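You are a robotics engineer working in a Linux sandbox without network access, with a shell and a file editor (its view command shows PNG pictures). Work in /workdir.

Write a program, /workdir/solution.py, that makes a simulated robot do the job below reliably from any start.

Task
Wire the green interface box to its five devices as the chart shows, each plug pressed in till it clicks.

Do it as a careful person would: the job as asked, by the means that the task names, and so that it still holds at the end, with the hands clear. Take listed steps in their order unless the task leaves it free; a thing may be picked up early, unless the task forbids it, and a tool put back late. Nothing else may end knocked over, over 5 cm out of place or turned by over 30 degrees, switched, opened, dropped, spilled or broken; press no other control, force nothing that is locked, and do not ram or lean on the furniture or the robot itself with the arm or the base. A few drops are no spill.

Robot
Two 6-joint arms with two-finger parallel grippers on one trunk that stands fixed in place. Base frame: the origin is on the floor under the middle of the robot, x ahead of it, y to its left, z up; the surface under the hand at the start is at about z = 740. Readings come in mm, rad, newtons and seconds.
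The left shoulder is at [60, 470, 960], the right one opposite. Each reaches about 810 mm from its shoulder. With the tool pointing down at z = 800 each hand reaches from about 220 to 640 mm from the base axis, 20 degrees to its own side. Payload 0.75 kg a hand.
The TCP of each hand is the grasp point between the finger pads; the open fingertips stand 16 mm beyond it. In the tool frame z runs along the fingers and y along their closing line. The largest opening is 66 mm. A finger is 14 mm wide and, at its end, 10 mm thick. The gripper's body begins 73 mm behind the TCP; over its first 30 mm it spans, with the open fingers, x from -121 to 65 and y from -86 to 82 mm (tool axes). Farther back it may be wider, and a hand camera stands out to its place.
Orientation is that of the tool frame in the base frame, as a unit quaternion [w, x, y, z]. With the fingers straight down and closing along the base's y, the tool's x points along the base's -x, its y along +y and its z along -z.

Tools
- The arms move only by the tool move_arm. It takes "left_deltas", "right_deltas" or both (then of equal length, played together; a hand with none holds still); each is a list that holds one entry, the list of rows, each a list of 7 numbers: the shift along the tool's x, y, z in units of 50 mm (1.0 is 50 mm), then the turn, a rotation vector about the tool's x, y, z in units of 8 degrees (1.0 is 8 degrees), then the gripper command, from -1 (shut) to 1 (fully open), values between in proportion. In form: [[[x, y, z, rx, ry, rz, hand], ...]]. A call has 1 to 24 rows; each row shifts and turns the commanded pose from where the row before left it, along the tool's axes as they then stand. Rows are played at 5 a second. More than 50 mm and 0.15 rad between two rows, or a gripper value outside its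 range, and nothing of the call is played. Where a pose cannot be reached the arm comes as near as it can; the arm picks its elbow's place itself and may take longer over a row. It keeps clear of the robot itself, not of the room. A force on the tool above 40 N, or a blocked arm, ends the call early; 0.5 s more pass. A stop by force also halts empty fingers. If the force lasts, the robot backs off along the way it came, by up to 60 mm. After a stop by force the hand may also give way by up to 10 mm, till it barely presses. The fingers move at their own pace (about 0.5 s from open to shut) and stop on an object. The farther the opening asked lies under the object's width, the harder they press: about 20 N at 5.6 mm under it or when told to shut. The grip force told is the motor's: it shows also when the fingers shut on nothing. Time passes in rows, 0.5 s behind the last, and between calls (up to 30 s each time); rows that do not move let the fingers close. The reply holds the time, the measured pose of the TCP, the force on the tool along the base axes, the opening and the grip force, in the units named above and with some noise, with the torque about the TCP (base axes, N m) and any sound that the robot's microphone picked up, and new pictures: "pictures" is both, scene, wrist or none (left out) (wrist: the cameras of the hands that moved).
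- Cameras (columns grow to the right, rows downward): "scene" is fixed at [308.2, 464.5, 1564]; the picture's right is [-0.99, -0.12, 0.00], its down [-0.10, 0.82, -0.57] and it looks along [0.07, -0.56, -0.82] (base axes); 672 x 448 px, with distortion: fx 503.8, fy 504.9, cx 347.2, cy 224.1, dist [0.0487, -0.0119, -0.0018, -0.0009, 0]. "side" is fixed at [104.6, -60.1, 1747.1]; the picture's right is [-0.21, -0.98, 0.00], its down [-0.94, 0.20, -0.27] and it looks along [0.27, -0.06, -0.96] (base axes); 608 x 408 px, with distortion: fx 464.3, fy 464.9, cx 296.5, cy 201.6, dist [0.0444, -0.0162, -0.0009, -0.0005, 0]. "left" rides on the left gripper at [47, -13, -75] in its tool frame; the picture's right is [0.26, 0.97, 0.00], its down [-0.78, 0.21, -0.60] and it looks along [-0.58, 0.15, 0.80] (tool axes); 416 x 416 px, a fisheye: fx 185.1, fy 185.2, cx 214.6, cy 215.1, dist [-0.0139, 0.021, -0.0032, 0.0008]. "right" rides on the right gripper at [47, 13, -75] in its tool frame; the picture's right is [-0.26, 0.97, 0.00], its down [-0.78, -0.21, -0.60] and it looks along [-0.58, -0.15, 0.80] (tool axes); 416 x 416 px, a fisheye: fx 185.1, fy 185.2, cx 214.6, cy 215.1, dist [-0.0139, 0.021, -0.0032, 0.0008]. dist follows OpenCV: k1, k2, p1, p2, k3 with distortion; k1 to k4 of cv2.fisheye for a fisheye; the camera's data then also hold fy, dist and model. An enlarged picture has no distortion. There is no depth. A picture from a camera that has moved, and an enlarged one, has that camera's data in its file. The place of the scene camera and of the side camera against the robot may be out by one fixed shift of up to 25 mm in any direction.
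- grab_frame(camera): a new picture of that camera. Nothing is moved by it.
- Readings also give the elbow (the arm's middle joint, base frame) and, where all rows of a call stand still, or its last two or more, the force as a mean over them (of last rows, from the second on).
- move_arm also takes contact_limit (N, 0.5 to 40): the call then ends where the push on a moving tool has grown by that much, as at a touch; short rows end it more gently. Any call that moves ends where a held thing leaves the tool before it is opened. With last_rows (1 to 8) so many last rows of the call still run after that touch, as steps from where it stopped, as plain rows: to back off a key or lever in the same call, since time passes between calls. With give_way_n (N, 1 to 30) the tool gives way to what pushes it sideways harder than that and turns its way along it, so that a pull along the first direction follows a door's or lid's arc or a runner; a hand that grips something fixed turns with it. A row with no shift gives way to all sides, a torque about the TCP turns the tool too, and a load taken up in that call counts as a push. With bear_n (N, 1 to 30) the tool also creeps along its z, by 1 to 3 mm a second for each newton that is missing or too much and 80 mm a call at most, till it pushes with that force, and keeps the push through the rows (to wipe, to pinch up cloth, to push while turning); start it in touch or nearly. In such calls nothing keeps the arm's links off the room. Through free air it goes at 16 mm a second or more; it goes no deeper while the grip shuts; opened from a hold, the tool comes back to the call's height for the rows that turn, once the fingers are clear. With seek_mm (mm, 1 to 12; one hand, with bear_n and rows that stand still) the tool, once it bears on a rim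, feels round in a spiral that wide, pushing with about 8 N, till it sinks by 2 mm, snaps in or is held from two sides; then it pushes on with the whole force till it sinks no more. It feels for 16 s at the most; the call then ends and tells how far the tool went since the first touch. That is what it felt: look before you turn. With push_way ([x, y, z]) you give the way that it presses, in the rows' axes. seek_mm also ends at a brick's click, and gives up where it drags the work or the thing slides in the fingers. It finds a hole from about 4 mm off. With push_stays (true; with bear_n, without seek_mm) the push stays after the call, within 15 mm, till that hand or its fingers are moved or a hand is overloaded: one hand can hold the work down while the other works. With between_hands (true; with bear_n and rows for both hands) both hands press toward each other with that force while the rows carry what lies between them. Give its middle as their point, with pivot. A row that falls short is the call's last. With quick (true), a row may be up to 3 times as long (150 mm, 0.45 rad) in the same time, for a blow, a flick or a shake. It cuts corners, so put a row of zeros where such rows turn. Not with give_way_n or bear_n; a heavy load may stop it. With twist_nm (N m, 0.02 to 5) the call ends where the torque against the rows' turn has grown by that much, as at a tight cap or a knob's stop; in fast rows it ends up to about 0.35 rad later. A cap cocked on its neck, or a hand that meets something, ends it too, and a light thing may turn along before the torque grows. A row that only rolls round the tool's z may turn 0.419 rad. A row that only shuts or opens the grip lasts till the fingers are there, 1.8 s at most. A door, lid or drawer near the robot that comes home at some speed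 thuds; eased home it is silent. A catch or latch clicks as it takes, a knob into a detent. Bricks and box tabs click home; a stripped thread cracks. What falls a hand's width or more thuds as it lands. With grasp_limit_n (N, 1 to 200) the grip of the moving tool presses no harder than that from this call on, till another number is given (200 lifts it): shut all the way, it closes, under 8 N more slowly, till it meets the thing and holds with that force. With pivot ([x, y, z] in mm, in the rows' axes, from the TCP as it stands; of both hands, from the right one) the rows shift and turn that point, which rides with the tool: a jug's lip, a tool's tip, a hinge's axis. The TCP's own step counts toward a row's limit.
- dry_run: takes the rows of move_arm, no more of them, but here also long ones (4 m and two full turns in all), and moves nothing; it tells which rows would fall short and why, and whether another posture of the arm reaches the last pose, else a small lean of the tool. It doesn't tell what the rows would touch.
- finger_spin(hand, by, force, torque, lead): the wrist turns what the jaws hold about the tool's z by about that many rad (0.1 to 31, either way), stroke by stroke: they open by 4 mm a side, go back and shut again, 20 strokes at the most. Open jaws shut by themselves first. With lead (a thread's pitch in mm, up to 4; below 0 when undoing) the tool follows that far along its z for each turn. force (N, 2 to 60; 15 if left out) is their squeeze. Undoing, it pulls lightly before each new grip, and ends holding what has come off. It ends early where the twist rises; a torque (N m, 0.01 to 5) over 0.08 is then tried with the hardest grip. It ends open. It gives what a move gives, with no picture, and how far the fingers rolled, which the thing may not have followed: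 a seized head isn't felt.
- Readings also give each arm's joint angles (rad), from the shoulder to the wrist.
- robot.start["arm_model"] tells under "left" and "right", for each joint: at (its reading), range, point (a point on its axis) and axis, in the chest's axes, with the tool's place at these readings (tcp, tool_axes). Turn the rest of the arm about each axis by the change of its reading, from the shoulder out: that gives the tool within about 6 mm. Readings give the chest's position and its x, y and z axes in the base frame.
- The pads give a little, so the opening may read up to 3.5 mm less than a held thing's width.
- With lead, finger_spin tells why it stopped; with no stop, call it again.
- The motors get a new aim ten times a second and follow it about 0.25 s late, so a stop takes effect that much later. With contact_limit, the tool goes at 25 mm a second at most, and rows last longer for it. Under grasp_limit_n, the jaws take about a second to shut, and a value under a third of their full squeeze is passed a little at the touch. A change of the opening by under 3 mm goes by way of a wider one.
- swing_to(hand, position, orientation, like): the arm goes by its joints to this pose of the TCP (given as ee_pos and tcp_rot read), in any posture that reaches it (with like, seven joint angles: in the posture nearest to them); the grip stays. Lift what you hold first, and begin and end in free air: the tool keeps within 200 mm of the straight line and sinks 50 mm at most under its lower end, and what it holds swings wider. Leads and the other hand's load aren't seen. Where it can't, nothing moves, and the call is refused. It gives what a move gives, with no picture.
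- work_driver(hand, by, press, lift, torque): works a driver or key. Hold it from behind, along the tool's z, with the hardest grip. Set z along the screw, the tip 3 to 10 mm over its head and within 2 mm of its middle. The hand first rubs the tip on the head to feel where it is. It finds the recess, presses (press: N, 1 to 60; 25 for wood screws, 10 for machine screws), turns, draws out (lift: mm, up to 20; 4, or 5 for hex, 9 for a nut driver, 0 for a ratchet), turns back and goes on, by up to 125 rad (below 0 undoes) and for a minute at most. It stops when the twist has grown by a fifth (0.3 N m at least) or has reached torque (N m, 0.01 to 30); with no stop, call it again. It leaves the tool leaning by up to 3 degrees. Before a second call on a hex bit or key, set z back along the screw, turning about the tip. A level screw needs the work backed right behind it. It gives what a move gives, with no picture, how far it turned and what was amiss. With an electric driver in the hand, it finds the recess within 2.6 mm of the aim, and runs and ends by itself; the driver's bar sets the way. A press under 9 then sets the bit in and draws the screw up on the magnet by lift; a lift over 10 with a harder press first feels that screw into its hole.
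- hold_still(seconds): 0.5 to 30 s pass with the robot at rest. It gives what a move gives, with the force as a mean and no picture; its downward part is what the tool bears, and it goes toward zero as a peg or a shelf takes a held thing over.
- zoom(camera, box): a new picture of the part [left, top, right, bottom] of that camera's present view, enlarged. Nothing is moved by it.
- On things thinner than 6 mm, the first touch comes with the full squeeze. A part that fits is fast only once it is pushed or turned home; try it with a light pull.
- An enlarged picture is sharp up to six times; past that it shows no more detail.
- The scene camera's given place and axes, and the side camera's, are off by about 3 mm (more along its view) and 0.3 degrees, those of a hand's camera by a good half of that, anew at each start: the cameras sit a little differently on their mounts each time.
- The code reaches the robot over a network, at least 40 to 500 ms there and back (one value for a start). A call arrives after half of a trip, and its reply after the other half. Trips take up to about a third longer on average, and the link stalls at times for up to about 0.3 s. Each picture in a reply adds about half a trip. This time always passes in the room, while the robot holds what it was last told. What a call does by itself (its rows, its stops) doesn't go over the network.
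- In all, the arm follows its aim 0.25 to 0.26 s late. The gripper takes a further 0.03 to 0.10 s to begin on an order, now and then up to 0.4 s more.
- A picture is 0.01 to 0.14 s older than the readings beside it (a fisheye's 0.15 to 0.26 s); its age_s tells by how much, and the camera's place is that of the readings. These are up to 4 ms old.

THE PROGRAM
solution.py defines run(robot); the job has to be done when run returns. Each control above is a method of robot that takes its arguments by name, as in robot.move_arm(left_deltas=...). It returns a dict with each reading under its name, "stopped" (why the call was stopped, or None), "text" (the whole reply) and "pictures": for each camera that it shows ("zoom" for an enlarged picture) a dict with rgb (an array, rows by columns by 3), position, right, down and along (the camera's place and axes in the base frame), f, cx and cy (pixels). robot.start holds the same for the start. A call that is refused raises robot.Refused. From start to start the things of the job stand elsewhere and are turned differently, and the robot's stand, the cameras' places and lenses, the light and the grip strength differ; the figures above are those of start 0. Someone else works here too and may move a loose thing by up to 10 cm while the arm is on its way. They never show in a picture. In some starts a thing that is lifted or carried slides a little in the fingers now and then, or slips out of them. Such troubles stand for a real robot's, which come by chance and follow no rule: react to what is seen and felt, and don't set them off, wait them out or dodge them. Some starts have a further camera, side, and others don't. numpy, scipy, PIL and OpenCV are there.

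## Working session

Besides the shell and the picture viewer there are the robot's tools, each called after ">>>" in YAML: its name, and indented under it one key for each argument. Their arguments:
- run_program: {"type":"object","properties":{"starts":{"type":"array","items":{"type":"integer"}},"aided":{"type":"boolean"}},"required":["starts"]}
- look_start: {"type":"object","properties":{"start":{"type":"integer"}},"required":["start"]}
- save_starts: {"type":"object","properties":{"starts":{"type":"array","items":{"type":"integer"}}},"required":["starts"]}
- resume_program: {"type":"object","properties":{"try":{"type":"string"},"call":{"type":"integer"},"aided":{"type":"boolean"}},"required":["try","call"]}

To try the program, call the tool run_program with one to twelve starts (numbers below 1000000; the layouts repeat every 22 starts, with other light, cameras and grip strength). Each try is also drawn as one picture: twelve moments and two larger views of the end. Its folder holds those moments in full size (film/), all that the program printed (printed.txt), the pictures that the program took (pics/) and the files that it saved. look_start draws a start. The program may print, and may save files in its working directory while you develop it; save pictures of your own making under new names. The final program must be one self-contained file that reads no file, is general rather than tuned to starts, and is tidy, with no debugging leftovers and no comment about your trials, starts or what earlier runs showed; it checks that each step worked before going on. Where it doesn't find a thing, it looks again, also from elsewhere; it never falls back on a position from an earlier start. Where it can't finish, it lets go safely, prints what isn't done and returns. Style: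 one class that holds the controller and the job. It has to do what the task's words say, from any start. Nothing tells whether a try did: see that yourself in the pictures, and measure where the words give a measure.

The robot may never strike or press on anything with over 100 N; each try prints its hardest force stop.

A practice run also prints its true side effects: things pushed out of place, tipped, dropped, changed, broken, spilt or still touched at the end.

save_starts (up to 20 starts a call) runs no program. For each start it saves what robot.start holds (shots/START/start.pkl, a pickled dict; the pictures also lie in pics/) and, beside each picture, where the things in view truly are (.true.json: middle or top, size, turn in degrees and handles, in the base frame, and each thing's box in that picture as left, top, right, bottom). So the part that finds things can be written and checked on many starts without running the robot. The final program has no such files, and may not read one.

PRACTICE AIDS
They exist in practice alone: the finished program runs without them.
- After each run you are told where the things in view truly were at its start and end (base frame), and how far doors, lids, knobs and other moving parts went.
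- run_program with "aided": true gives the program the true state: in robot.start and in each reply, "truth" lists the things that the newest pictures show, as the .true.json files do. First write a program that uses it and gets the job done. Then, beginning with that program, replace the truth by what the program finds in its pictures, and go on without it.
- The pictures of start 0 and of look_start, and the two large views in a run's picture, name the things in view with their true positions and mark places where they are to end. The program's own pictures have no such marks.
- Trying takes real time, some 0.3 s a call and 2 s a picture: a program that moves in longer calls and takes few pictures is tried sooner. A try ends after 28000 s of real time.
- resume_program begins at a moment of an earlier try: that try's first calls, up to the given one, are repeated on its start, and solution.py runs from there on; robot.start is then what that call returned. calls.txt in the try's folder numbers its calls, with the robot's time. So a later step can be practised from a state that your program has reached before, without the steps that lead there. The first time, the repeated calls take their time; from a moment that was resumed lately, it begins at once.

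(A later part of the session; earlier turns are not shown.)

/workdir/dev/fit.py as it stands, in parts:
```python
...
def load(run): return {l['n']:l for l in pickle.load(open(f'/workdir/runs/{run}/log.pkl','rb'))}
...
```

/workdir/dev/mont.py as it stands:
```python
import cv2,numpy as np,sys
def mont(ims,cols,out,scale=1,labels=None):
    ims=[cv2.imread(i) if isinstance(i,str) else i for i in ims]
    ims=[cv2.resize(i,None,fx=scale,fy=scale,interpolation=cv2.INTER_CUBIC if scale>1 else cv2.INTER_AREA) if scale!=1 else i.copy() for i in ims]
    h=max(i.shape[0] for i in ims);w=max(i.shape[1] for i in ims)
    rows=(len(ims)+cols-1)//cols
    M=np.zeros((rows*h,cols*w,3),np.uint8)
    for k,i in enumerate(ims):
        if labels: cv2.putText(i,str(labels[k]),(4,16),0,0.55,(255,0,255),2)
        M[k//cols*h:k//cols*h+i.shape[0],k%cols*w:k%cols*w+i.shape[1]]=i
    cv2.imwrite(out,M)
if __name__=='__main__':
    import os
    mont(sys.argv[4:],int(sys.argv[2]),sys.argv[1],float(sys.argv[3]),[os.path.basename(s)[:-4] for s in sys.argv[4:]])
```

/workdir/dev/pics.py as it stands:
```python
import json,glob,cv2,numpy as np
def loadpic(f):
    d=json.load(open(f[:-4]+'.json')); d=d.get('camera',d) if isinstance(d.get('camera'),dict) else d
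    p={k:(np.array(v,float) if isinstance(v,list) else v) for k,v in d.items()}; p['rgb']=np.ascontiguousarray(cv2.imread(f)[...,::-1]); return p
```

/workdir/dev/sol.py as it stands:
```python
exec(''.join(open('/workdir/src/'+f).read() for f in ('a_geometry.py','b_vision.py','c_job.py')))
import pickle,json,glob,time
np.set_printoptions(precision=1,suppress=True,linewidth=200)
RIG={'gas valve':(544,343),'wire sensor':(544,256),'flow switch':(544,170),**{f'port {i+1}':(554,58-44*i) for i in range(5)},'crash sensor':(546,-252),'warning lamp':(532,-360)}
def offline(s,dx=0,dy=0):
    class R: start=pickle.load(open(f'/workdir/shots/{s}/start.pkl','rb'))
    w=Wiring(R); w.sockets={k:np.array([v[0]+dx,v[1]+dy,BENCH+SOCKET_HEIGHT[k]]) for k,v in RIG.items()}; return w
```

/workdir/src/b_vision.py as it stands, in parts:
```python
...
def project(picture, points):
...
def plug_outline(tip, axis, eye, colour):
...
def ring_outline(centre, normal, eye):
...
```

```bash
cd /workdir; wc -l runs/015*/dev.txt; head -90 runs/015*/dev.txt | cut -c1-200
```

```text
610 runs/015_start6/dev.txt
1 swin r p [319.9, -439.0, 992.9] F [6, 1, 2] w 65.9 
2 swin l p [448.5, 268.5, 976.7] F [7, -6, 1] w 66.1 
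3     find_sockets #0 ge49(537,324) wr48(544,236) fh50(551,145)
4 swin l p [322.5, 440.1, 992.0] F [7, -2, 2] w 66.1 
5 swin r p [443.5, -274.8, 979.4] F [-6, -4, -1] w 65.9 
6     find_sockets #1 cr39(541,-253) wp29(516,-355)
7 swin r p [427.6, -63.8, 981.2] F [-7, -11, -2] w 65.9 
8     find_sockets #2 p135(557,54) p237(550,10) p339(544,-34) p440(538,-76) p539(532,-117) cr30(505,-236) wr20(577,270) fh30(563,171)
9 swin r p [320.9, -439.1, 993.2] F [7, 3, 1] w 65.9 
10 swin l p [364.4, 103.3, 969.6] F [-6, 10, -2] w 66.1 
11     find_plugs #3 red84(393,272,90) yel93(360,224,90) yel16(492,278,-128) blu91(437,222,90) bla84(332,294,90) bla22(521,37,68) bla19(499,196,-105) gre83(261,245,90)
12 swin l p [321.6, 439.5, 992.4] F [7, -2, 2] w 66.1 
13 swin r p [362.4, -103.9, 970.0] F [-7, -10, -3] w 65.9 
14     find_plugs #4 red84(389,-266,-98) yel72(340,-311,-98) yel17(324,-227,128) blu75(413,-318,-98) bla87(326,-236,-98) bla30(475,-282,-135) bla24(517,-5,68) bla20(514,-38,-75) gre78(245,-278,-98)
14 CONNECT blue t=17
14 PICK right blue [ 413.2 -318.2  747.4] [-0.1 -1.   0. ] cost 0.0 tilt 27 lean 0 [ 0.7  0.6  1.4 -0.3  1.5 -0.6]
15 swin r p [421.9, -229.2, 850.9] F [0, 2, 4] w 65.9 
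16 move r p [421.9, -230.1, 850.4] F [0, 1, 2] w 23.5 
17     find_plugs #5 blu83(434,-323,-98)
18     fit_plug #6 q0.67 d[ 2.2 -1.  -7.2] turn 4.0
19 move r p [442.4, -261.1, 800.9] F [2, 1, 4] w 23.5 
19       miss [-0.1  0.4  0.5]
20     fit_plug #7 q0.72 d[ 2.4 -0.7  0.7] turn 0.6
21 move r p [443.7, -278.0, 768.8] F [0, 2, 4] w 23.5 
21       miss [-0.   0.  -1.4]
22     fit_plug #8 q0.72 d[ 0.7 -1.2  0.6] turn 0.5
23 move r p [444.1, -286.1, 757.5] F [-3, -1, 3] w 23.5 
23       miss [ 0.1 -0.6 -0.6]
24 move r p [445.4, -286.3, 755.1] F [5, 7, 8] w 24.0 
24       miss [1.7 2.  3.8]
25 move r p [443.3, -286.2, 755.0] F [3, 5, 9] w 13.6 
26 move r p [443.3, -287.8, 793.4] F [9, 7, -6] w 13.6 
26       miss [-0.3 -1.6 -1.6]
27     fit_plug #9 q0.74 d[ 0.5 -0.4  1.1] turn 0.6
28 move r p [443.2, -288.3, 862.8] F [0, 0, -7] w 13.6 
28       miss [-0.  -0.5 -0.7]
28 PICKED [29.9 -0.5 29.5] 30.2
28 INSERT right blue port 3 cost 0.3 yaw 16 [ 0.9  0.6  1.4 -0.9  0.6  1.2]
29 swin r p [487.2, -230.6, 855.7] F [-8, -7, 1] w 13.6 
30 swin r p [516.1, -145.2, 870.6] F [-6, -6, 2] w 13.6 
31 swin r p [513.0, -47.6, 898.0] F [-5, -7, 2] w 13.7 
32     find_socket_again #10 0.46 d[ 5. -1.  0.]
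33     fit_ring #11 q0.63 at [553.2 -33.9 794.6] d[ 3.8  0.6 -4.4] n[ 2.1 -4.6]
34 move r p [544.9, -40.4, 866.0] F [0, 1, 3] w 13.9 
34       miss [-1.   1.7 -1.3]
35     fit_plug #12 q0.71 d[-0.3 -0.2  0.1] turn 0.7
35     fit_ring #12 q0.67 at [556.3 -37.9 794.4] d[ 3.  -4.  -0.2] n[ 2.2 -4.8]
35       GAUGE across [-4.3  5.4] h 30.5 tilt [-0.1 -1. ] held [30.  -0.7 29.2] 29.6
36 move r p [547.1, -45.2, 847.5] F [-3, -3, 2] w 13.9 
36       miss [-0.7 -0.9 -1.3]
37     fit_plug #13 q0.64 d[-0.3  0.  -0.2] turn 0.5
37     fit_ring #13 q0.60 at [557.8 -41.2 793.4] d[ 1.5 -3.3 -1. ] n[ 4.  -4.8]
37       GAUGE across [-2.7  2.4] h 13.1 tilt [0.1 0.5] held [30.3 -0.6 29. ] 29.1
38 move r p [550.5, -46.6, 843.0] F [-7, -7, 5] w 13.9 
38       miss [0.8 0.3 1.9]
39     fit_plug #14 q0.67 d[-0.1 -0.   0.1] turn 0.5
39     fit_ring #14 q0.57 at [558.1 -40.5 795. ] d[0.3 0.7 1.6] n[ 3.9 -5. ]
39       GAUGE across [ 0.3 -0.3] h 7.4 tilt [0.5 1.1] held [30.2 -0.6 28.9] 29.5
40 move r p [551.3, -47.4, 837.7] F [-5, -8, 5] w 13.9 
40       miss [ 1.5 -1.6  0. ]
41     fit_plug #15 q0.71 d[-0.3 -0.1 -0.1] turn 0.6
41     fit_ring #15 q0.66 at [558.2 -41.  795.2] d[ 0.  -0.5  0.2] n[ 3.8 -5.1]
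41       GAUGE across [ 1.1 -1.2] h 1.9 tilt [0.8 0.7] held [30.5 -0.6 28.6] 28.9
42 move r p [550.8, -46.1, 837.9] F [-4, -4, 4] w 13.9 
42       miss [0.6 0.4 0.1]
43     fit_plug #16 q0.73 d[-0.1 -0.   0. ] turn 0.1
43     fit_ring #16 q0.68 at [557.9 -41.  795.1] d[-0.3  0.1 -0.2] n[ 3.9 -5.1]
43       GAUGE across [0.7 0.4] h 2.2 tilt [0.4 0.8] held [30.5 -0.6 28.5] 28.8
44 move r p [550.3, -46.4, 837.0] F [8, 8, -6] w 13.9 
44       miss [ 0.2  0.1 -0.9]
45     fit_plug #17 q0.70 d[-0.8 -0.   0. ] turn 1.5
45     fit_ring #17 q0.72 at [558.1 -41.4 795.1] d[ 0.2 -0.4  0. ] n[ 3.8 -5.1]
45       GAUGE across [-0.8  0.5] h 1.2 tilt [ 0.4 -0.7] held [30.9 -0.4 27.8] 27.4
46 move r p [550.4, -46.2, 837.0] F [-5, -3, 3] w 13.9 
46       miss [-0.8  0.6  0.1]
47     fit_plug #18 q0.71 d[-0.1 -0.  -0. ] turn 0.3
47     fit_ring #18 q0.71 at [558.1 -41.2 794.9] d[-0.1  0.2 -0.2] n[ 3.8 -5.1]
47       GAUGE across [-0.9  0.4] h 1.3 tilt [ 0.6 -1.1] held [31.  -0.3 27.7] 27.1
48 move r p [550.5, -46.1, 836.9] F [-10, -8, 6] w 13.9 
48       miss [-0.8  0.5 -0. ]
49     fit_plug #19 q0.70 d[-0.1 -0.   0.1] turn 0.2
49     fit_ring #19 q0.72 at [558.  -41.2 794.9] d[-0.1 -0.   0. ] n[ 3.9 -5.1]
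49       GAUGE across [-0.7  0.5] h 1.3 tilt [ 0.6 -0.9] held [31.  -0.4 27.6] 27.3
50 move r p [551.8, -45.6, 835.4] F [-9, -9, 8] w 13.7 
50       miss [1.3 0.5 4.4]
51     fit_plug #20 q0.71 d[-1.3 -0.5  0. ] turn 2.3
51     fit_ring #20 q0.71 at [557.8 -41.4 795.2] d[-0.1 -0.2  0.2] n[ 3.3 -5.1]
51       GAUGE across [-0.1  0.5] h -0.4 tilt [ 1.3 -2.8] held [31.7 -0.5 26.4] 25.0
52 move r p [552.9, -45.2, 834.0] F [-8, -5, 8] w 13.7 
52       miss [1.7 0.4 2.8]
```

```bash
cd /workdir; sed -n '91,$p' runs/015*/dev.txt | grep -E 'GAUGE|PICK|INSERT|SEATED|CONNECT|snap|find_' | cut -c1-150 | head -90
```

```text
53       GAUGE across [0.5 0.7] h -1.3 tilt [ 2.4 -4.1] held [32.2 -0.5 25. ] 22.8
55       GAUGE across [ 0.3 -2.5] h 6.1 tilt [ 2.4 -2.4] held [31.6 -0.4 25.9] 24.7
57       GAUGE across [ 1.8 -0.7] h 9.0 tilt [-0.5  0.1] held [31.6 -0.4 25.9] 25.0
59       GAUGE across [0.7 0.8] h 4.7 tilt [-0.1 -0.2] held [31.6 -0.6 26.3] 24.5
61       GAUGE across [-0.4  1.5] h 3.6 tilt [-0.2 -0.3] held [31.6 -0.6 26.3] 24.1
63       GAUGE across [-2.2  1.7] h 1.8 tilt [ 0.1 -1.4] held [32.1 -0.4 25.5] 22.9
65       GAUGE across [-1.2  1.2] h 1.9 tilt [-0.1 -1.5] held [32.1 -0.4 25.4] 22.8
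67       GAUGE across [-0.2  0.5] h 1.0 tilt [-0.1 -1.6] held [32.  -0.4 25.7] 22.9
69       GAUGE across [0.7 0.7] h -0.6 tilt [ 0.1 -1.2] held [32.1 -0.5 25.7] 23.0
71       GAUGE across [-0.2  0.4] h -0.9 tilt [ 0.5 -1.1] held [32.3 -0.5 25. ] 22.3
73       GAUGE across [-0.4 -0.8] h 1.4 tilt [-0.8  2.9] held [30.5  0.  28.9] 27.7
75       GAUGE across [ 1. -6.] h 6.5 tilt [0.2 2.7] held [30. -0. 29.] 30.3
77       GAUGE across [ 3.7 -1.6] h 7.7 tilt [-0.7  2.7] held [30.   0.1 28.8] 30.3
79       GAUGE across [2.2 1.8] h 3.7 tilt [-0.7  2.8] held [29.9 -0.1 29.2] 30.1
81       GAUGE across [1.3 0.9] h 1.9 tilt [-0.3  1.4] held [30.3 -0.1 28.8] 28.8
83       GAUGE across [-0.6  0.5] h 0.2 tilt [ 0.2 -0.5] held [31.  -0.2 27.3] 26.7
85       GAUGE across [0.3 0.5] h -1.5 tilt [ 0.8 -1. ] held [31.3 -0.5 26.8] 25.8
87       GAUGE across [-1.2 -0.3] h 5.9 tilt [ 0.8 -0.9] held [31.  -0.6 27.3] 26.4
89       GAUGE across [-1.1  1.1] h 8.0 tilt [-0.1 -0.4] held [31.  -0.6 27.4] 26.2
91       GAUGE across [-0.7  0.3] h 8.3 tilt [-0.6  0.4] held [31.  -0.6 27.3] 26.4
93       GAUGE across [-0.6 -1.4] h 1.2 tilt [-0.2 -1.1] held [31.4 -0.5 26.9] 24.8
95       GAUGE across [ 0.4 -0.2] h 1.5 tilt [-0.5 -0.9] held [31.2 -0.2 27.3] 25.5
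97       GAUGE across [-0.2  0.6] h 1.0 tilt [-0.5 -0.5] held [31.3 -0.2 27.2] 25.6
99       GAUGE across [-0.4  0.4] h 1.1 tilt [-1.  -0.3] held [31.3 -0.2 27.2] 25.6
101       GAUGE across [-0.2  0.4] h 0.1 tilt [-1.1  0.8] held [31.  -0.3 27.8] 26.5
103       GAUGE across [-0.1  0.4] h -1.4 tilt [-1.3  1.5] held [30.9 -0.3 27.8] 26.8
105       GAUGE across [-0.9 -2.1] h 3.7 tilt [-1.3  3.9] held [29.7 -0.5 29.8] 30.0
107       GAUGE across [ 0.1 -3.6] h 7.5 tilt [-0.   0.6] held [29.9 -0.4 29.3] 30.4
109       GAUGE across [ 1.4 -0.9] h 7.1 tilt [-0.4  0.5] held [29.8 -0.4 29.3] 30.2
111       GAUGE across [-0.   0.2] h 3.3 tilt [-0.6  0.4] held [29.8 -0.5 29.5] 30.4
113       GAUGE across [-0.   0.4] h -1.5 tilt [ 0.2 -0.2] held [30.1 -0.5 29.2] 29.3
115       GAUGE across [-0.2  0.7] h -3.0 tilt [ 1.1 -0.7] held [30.4 -0.6 28.7] 28.5
121 move r p [549.3, -46.4, 826.4] F [9, 6, 11] w 13.7  heard: snap
122       GAUGE across [0.4 0.6] h -9.8 tilt [ 0.5 -0.3] held [29.7 -0.6 29.6] 29.2
126 SEATED port 3 click bias [array([0.4, 0.6, 0. ])]
129     find_plugs #54 blu81(416,272,120)
129 CONNECT blue t=116
129 PICK left blue [416.1 271.6 747.4] [-0.5  0.9  0. ] cost 1.7 tilt 27 lean -8 [ 0.7  0.9  1.  -0.3  1.7 -0.3]
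132     find_plugs #55 blu79(409,277,120) blu37(496,260,-173)
143 PICKED [29.8  0.8 30.2] 31.9
143 INSERT left blue wire sensor cost 0.0 yaw 8 [ 0.7  0.4  1.9 -1.2  0.6  1.7]
147     find_socket_again #60 0.50 d[-18.   6.   0.]
150       GAUGE across [ 2.8 -9.9] h 36.0 tilt [ 0.7 -2.7] held [31.2  1.3 30.5] 29.0
152       GAUGE across [ 0.7 -3.1] h 16.1 tilt [0.6 0.5] held [31.3  1.3 30.4] 28.9
154       GAUGE across [-0.4 -2.1] h 6.6 tilt [-0.3  0.3] held [31.3  1.3 30.3] 29.2
156       GAUGE across [-0.8 -2.1] h 3.9 tilt [-0.2  1.1] held [31.2  1.3 30.2] 29.7
158       GAUGE across [-0.9 -0. ] h 2.4 tilt [-0.1  1. ] held [31.2  1.3 30.3] 29.6
160       GAUGE across [-0.6  0.9] h 1.4 tilt [0.2 1.1] held [31.2  1.2 30.2] 29.6
162       GAUGE across [0.8 1.7] h 2.6 tilt [0.2 1.2] held [31.2  1.2 30.1] 29.9
164       GAUGE across [ 0.7 -0.8] h 2.1 tilt [0.2 1.1] held [31.2  1.3 30.2] 29.7
166       GAUGE across [ 1.  -0.8] h 3.1 tilt [-0.   1.8] held [31.3  1.2 29.9] 30.1
168       GAUGE across [-0.6  0.6] h 2.2 tilt [0.1 1.4] held [31.2  1.2 30.1] 29.8
170       GAUGE across [-0.1 -1.8] h 0.3 tilt [0.7 1. ] held [31.5  1.2 29.8] 29.0
173       GAUGE across [2.3 1. ] h 7.6 tilt [0.8 3.8] held [30.4  0.8 31.8] 31.9
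175       GAUGE across [0.1 1.8] h 5.4 tilt [-0.   0.4] held [30.4  0.8 31.9] 32.1
177       GAUGE across [0.5 1.9] h 4.0 tilt [0.4 0.5] held [30.3  0.8 31.9] 32.3
179       GAUGE across [-0.4 -0.2] h 3.7 tilt [0.2 0.8] held [30.2  0.8 31.9] 32.5
181       GAUGE across [-0.8 -0.8] h 1.0 tilt [0.6 0.4] held [30.4  0.8 31.6] 32.1
183       GAUGE across [-0.4 -1.2] h 0.9 tilt [0.6 0.2] held [30.4  0.9 31.7] 31.9
185       GAUGE across [-0.8 -0.3] h 0.5 tilt [ 0.7 -0.4] held [30.5  0.9 31.6] 31.5
187       GAUGE across [ 1.4 -0. ] h -0.6 tilt [0.5 1.5] held [30.   0.6 32.3] 33.1
189       GAUGE across [ 1.3 -0.2] h -2.4 tilt [0.1 3.1] held [29.6  0.7 32.9] 34.4
191       GAUGE across [0.6 6.3] h 5.2 tilt [-1.1  6.3] held [27.6  0.2 35.5] 39.0
193       GAUGE across [-1.4  6. ] h 6.0 tilt [-0.7  0.4] held [27.6  0.2 35.6] 39.0
195       GAUGE across [ 1.2 -0.3] h 4.4 tilt [-0.6  0.7] held [27.5  0.3 35.6] 39.5
197       GAUGE across [ 2.2 -0.7] h 3.2 tilt [-0.7  0.8] held [27.4  0.4 35.8] 39.4
199       GAUGE across [-0.7 -0. ] h 0.3 tilt [-0.1 -2.8] held [28.4  0.3 35.5] 36.0
201       GAUGE across [1.8 0.3] h -2.4 tilt [-0.9 -1. ] held [27.7  1.1 36.3] 38.0
203       GAUGE across [2.2 0.5] h -3.2 tilt [-0.9 -2.1] held [28.5  1.5 35.1] 36.3
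209 move l p [518.5, 252.4, 813.7] F [-1, 2, 11] w 13.9  heard: snap
210       GAUGE across [2.3 0.4] h -11.1 tilt [-2.2  1.3] held [26.8  1.2 36.4] 40.5
214 SEATED wire sensor click bias [array([ 2.3,  0.4, -0.1])]
214 CONNECT red t=190
214 PICK left red [393.4 272.  747.4] [0. 1. 0.] cost 0.0 tilt 27 lean 0 [ 0.8  0.7  1.4 -0.3  1.5 -0.6]
217     find_plugs #90 red86(388,282,98)
228 PICKED [30.4  0.9 27.8] 32.6
228 INSERT left red port 1 cost 0.2 yaw -8 [ 0.9  0.7  1.3 -0.9  0.7  1.3]
232     find_socket_again #95 0.41 d[-11.  -7.   0.]
235       GAUGE across [ 1.8 -5.5] h 37.5 tilt [ 0.6 -1.2] held [30.4  1.  27.9] 31.6
237       GAUGE across [-2.9 -5. ] h 15.5 tilt [0.5 0.4] held [30.5  1.  27.8] 31.6
239       GAUGE across [-2.  -2.3] h 6.8 tilt [-0.2  1.3] held [30.7  0.9 27.3] 31.6
241       GAUGE across [-0.7  0.2] h 2.0 tilt [-0.2  2.1] held [30.6  0.9 27.4] 32.0
243       GAUGE across [-0.9  1. ] h 1.1 tilt [0.1 2.4] held [30.6  0.9 27.2] 32.3
245       GAUGE across [ 0.7 -0.4] h 1.7 tilt [-0.2  2.3] held [30.6  0.9 27.4] 32.1
247       GAUGE across [ 2.5 -1.7] h 2.8 tilt [-0.1  2.6] held [30.6  0.9 27.5] 31.9
249       GAUGE across [ 0.8 -0.7] h 13.8 tilt [0.7 2.9] held [30.6  0.9 27.6] 31.6
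251       GAUGE across [ 0.4 -1.7] h 7.2 tilt [1.4 3.2] held [30.7  0.9 27.4] 31.5
253       GAUGE across [-0.3 -2. ] h 5.5 tilt [1.3 3.7] held [30.6  0.9 27.3] 31.9
255       GAUGE across [-0.7  1.3] h 0.0 tilt [1.  3.7] held [30.5  0.9 27.5] 32.1
258       GAUGE across [-0.5 -1.5] h 8.7 tilt [1.4 2.9] held [30.8  0.9 27.2] 31.0
```

View /workdir/runs/015_start6/film.png

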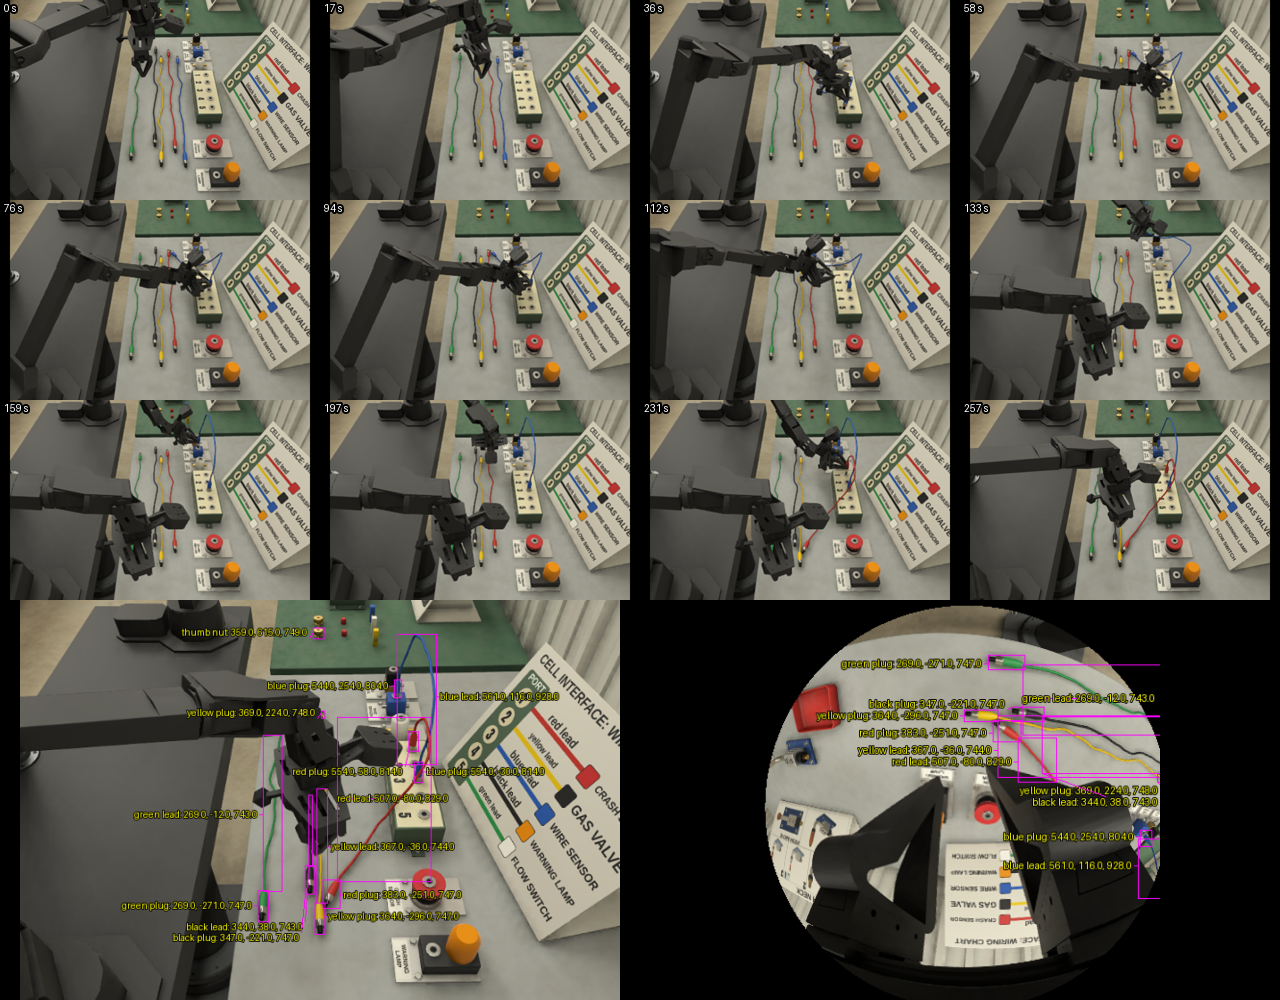

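```bash
cd /workdir; cat >> dev/sol.py <<'EOF'
from pics import loadpic
from mont import mont
class Run:
    def __init__(s,pre):
        s.dir=sorted(glob.glob(f'/workdir/runs/{pre}*'))[0]; s.files=[f for f in sorted(glob.glob(s.dir+'/pics/*.png'),key=lambda f:int(f.split('/')[-1].split('_')[0])) if '/000_' not in f]
        s.log=pickle.load(open(s.dir+'/log.pkl','rb'))
    def pic(s,n): return loadpic(s.files[n])
    def show(s,n,marks=True,scale=1):
        p=s.pic(n); im=cv2.resize(p['rgb'][...,::-1],None,fx=scale,fy=scale,interpolation=cv2.INTER_CUBIC)
        for l in s.log:
            if marks and l[1]==n and l[0] in('fit_plug','fit_ring'):
                P=(plug_outline(*l[3][:2],p['position'],l[2][0]) if l[0]=='fit_plug' else ring_outline(*l[3][:2],p['position']))[0]
                for u in project(p,P): cv2.circle(im,tuple(int(v) for v in ((u+.5)*scale-.5)*16),14,(255,0,255) if l[0]=='fit_ring' else (0,255,255),-1,cv2.LINE_AA,4)
        return im
EOF
cat > dev/v.py <<'EOF'
# v.py run cols scale marks n1 n2 ...
from sol import *; import sys
r=Run(sys.argv[1]); ns=[int(a) for a in sys.argv[5:]]
mont([r.show(n,int(sys.argv[4]),float(sys.argv[3])) for n in ns],int(sys.argv[2]),'/workdir/out/a.png',1,ns)
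EOF
cd dev; python3 v.py 015 4 1 1 10 11 12 14 17 20 21 53
```

```text
(no output)
```

View /workdir/out/a.png

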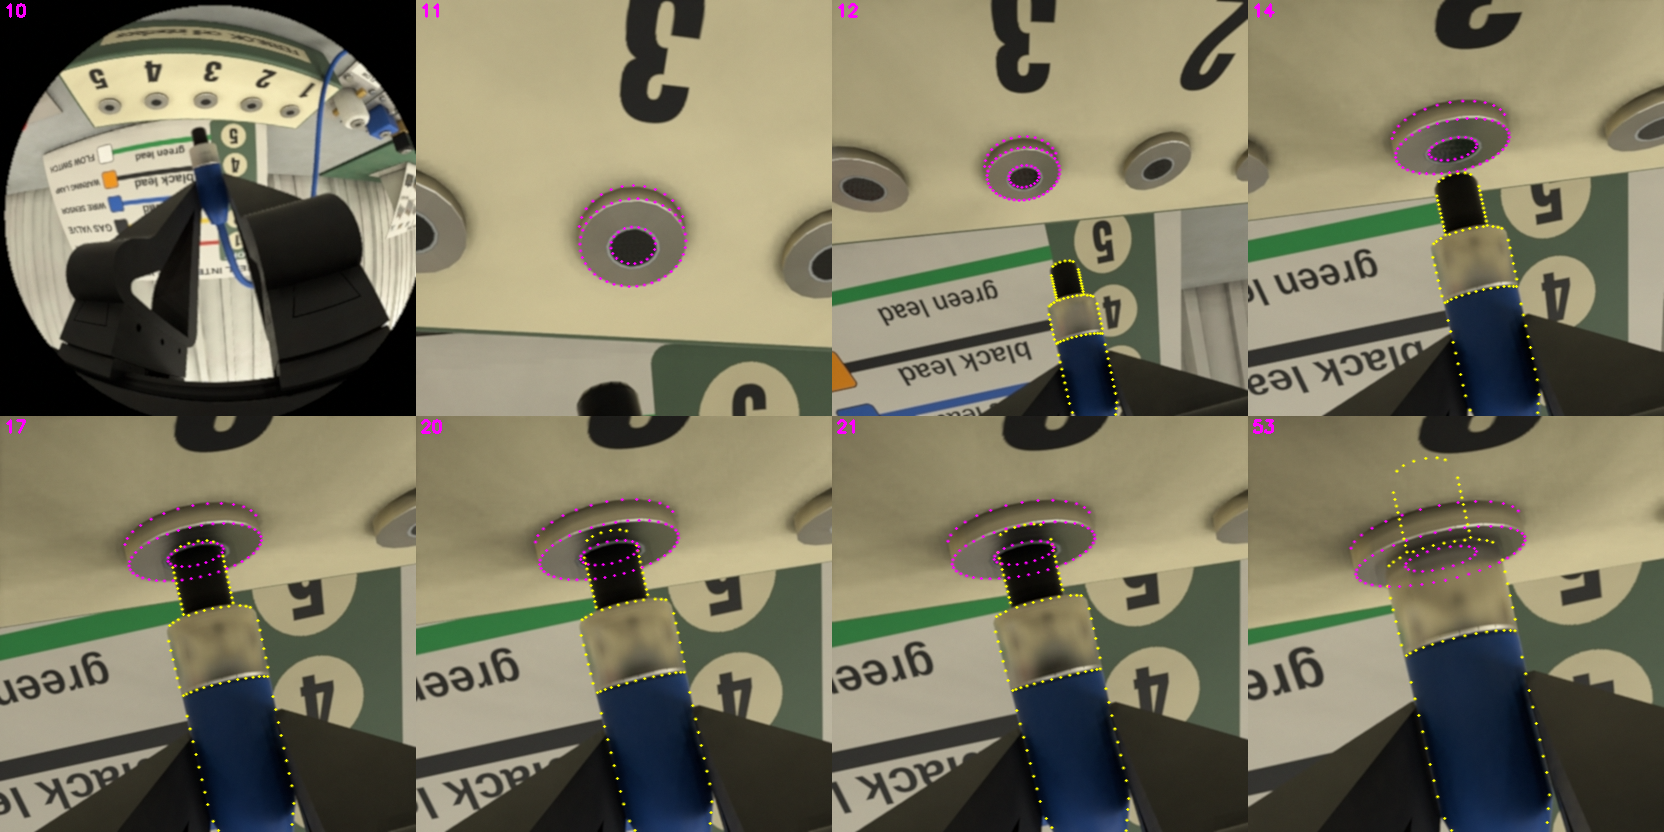

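```bash
cd /workdir; ls; wc -l src/*.py dev/*.py; cat build.sh; cat src/a_geometry.py
```

```text
__pycache__
build.sh
dev
out
pics
runs
shots
solution.py
src
start0
  143 src/a_geometry.py
  369 src/b_vision.py
  471 src/c_job.py
   56 src/z_dev.py
   90 dev/base.py
   64 dev/det.py
   93 dev/fit.py
  102 dev/fit2.py
    9 dev/last.py
   14 dev/mont.py
    4 dev/pics.py
   21 dev/sol.py
   29 dev/t1.py
   12 dev/t10.py
   13 dev/t11.py
   19 dev/t2.py
   14 dev/t3.py
   18 dev/t4.py
   12 dev/t5.py
    9 dev/t6.py
   13 dev/t7.py
   10 dev/t8.py
    9 dev/t9.py
   17 dev/tri.py
    4 dev/v.py
 1615 total
#!/bin/bash
# build.sh final | dev [run call]
cd /workdir; cat src/a_geometry.py src/b_vision.py src/c_job.py > solution.py
if [ "$1" = dev ]; then
  if [ -n "$2" ]; then echo "RESUME = ('$2', $3)" >> solution.py; else echo "RESUME = None" >> solution.py; fi
  cat src/z_dev.py >> solution.py
fi
python3 -m py_compile solution.py
"""Wire the green interface box to its five devices as the chart shows.

Each plug is taken off the bench with the fingers leaning toward its tip, so that the hand's camera
sees the nose. It is turned upright, led into its socket by sight and pressed till it clicks.
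Lengths are in mm and angles in rad; a pose is a 4 x 4 matrix in the base frame.
"""
import cv2
import numpy as np
from numpy.linalg import inv, norm
from scipy.spatial.transform import Rotation

BENCH = 740.0
UP = np.array([0.0, 0.0, 1.0])
SIDE = {'left': 1, 'right': -1}
DEG = np.pi / 180

# The arms. Joint vectors leave out the readings' third entry, which never moves.
JOINT_LOW = np.array([-3.054, -1.815, 0.035, -3.054, -1.833, -3.054])
JOINT_HIGH = np.array([3.054, 1.222, 3.107, 3.054, 2.199, 3.054])
STIFFNESS = np.array([140, 230, 200, 45, 130, 20]) * 1e3    # N mm / rad
DEAD_BAND = np.array([10, 26, 15, 8, 4, 12]) * 1e-3         # command lost to friction at a reversal
LEVER = np.array([600, 600, 450, 150, 220, 40])             # rough travel of a held plug per rad
HAND_OUTLINE = np.array([(x, y * side, z) for side in (1, -1) for x, y, z in (
    (22, 86, -73), (-22, 86, -73), (22, 55, -73), (-22, 55, -73), (22, 38, -42), (-22, 38, -42),
    (65, 20, -73), (-80, 23, -80), (-121, 23, -88))], float)

# A plug: distances from the tip and radii. A socket: a metal ring round a dark hole.
NOSE_END, COLLAR_END, BODY_END, TAIL_END = 11.2, 22.2, 42.5, 53.0
NOSE_RADIUS, COLLAR_RADIUS, BODY_RADIUS, TAIL_RADIUS = 4.15, 7.5, 7.35, 4.2
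GRIP_AT = 33.0
RING_RADIUS, HOLE_RADIUS, RING_HEIGHT = 10.9, 4.6, 2.8
PORT_PITCH = 44.0
PORTS = [f'port {number}' for number in range(1, 6)]
SOCKET_HEIGHT = {'gas valve': 65, 'wire sensor': 50, 'flow switch': 55, 'crash sensor': 51,
                 'warning lamp': 37, **dict.fromkeys(PORTS, 59)}

HUE = {'red': (0, 16), 'orange': (33, 12), 'yellow': (50, 15), 'green': (135, 32), 'blue': (218, 32)}
TINT = {'red': (1, -.5, -.5), 'yellow': (.5, .5, -1), 'blue': (-.8, -.2, 1), 'green': (-.7, 1, -.3),
        'black': (-.33, -.33, -.33)}


# ---------------------------------------------------------------- geometry

def unit(v):
    return np.asarray(v, float) / max(norm(v), 1e-9)


def flat(v):
    return np.array([v[0], v[1], 0.0])


def heading(angle):
    return np.array([np.cos(angle), np.sin(angle), 0.0])


def angle_between(a, b):
    return np.arctan2(norm(np.cross(a, b)), np.dot(a, b))


def ramp(value, zero, one):
    return np.clip((value - zero) / (one - zero), 0, 1)


def rotation(vector):
    return Rotation.from_rotvec(vector).as_matrix()


def rotation_vector(matrix):
    return Rotation.from_matrix(matrix).as_rotvec()


def align(a, b):
    """The smallest rotation that turns direction a into direction b."""
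    return rotation(unit(np.cross(a, b)) * angle_between(a, b))


def about_y(angle):
    c, s = np.cos(angle), np.sin(angle)
    return np.array([[c, 0, s], [0, 1, 0], [-s, 0, c]])


def about_z(angle):
    c, s = np.cos(angle), np.sin(angle)
    return np.array([[c, -s, 0], [s, c, 0], [0, 0, 1]])


def pose(turn, position):
    out = np.eye(4)
    out[:3, :3], out[:3, 3] = turn, position
    return out


def shifted(frame, shift):
    return pose(frame[:3, :3], frame[:3, 3] + shift)


def place(frame, points):
    return points @ frame[:3, :3].T + frame[:3, 3]


def facing(yaw, dip):
    """Tool axes with the fingers pointing `dip` below the level heading `yaw`, the camera beneath."""
    return about_z(yaw) @ about_y(np.pi / 2 + dip)


def forward(hand, q):
    sign = -SIDE[hand]
    swivel = about_z(sign * q[0])
    forearm = swivel @ about_y(q[1] + q[2])
    wrist = [60, 470 * SIDE[hand], 960] + swivel @ about_y(q[1]) @ [60, 0, 300] + 300 * forearm[:, 2]
    tool = forearm @ about_z(sign * q[3]) @ about_y(q[4]) @ about_z(sign * q[5])
    return pose(tool, wrist + 199.7 * tool[:, 2])


def postures(hand, tool):
    """Joint angles for a tool pose, with the wrist bent either way. Too far, the arm is stretched."""
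    sign = -SIDE[hand]
    wrist = tool[:3, 3] - 199.7 * tool[:3, 2] - [60, 470 * SIDE[hand], 960]
    upper, crank = np.hypot(60, 300), np.arctan2(60, 300)
    bend = np.arccos(np.clip((wrist @ wrist - upper ** 2 - 300 ** 2) / (600 * upper), -1, 1))
    swivel = np.arctan2(wrist[1], wrist[0])
    lean = np.arctan2(norm(wrist[:2]), wrist[2]) - np.arctan2(300 * np.sin(bend), upper + 300 * np.cos(bend))
    m = (about_z(swivel) @ about_y(lean + bend)).T @ tool[:3, :3]
    return [np.array([sign * swivel, lean - crank, bend + crank, sign * np.arctan2(way * m[1, 2], way * m[0, 2]),
                      way * np.arccos(np.clip(m[2, 2], -1, 1)), sign * np.arctan2(way * m[2, 1], -way * m[2, 0])])
            for way in (1, -1)]


def posture_near(hand, tool, q):
    return min(postures(hand, tool), key=lambda other: abs(other - q).sum())


def leeway(q):
    """How far a posture is from the joints' stops and from a stretched elbow."""
    return min((q - JOINT_LOW).min(), (JOINT_HIGH - q).min(), q[2] - 0.4)


def jacobian(hand, q):
    """Travel of the TCP per rad of each joint, 3 x 6."""
    here = forward(hand, q)[:3, 3]
    return np.array([(forward(hand, q + step)[:3, 3] - here) / 1e-4 for step in np.eye(6) * 1e-4]).T
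```

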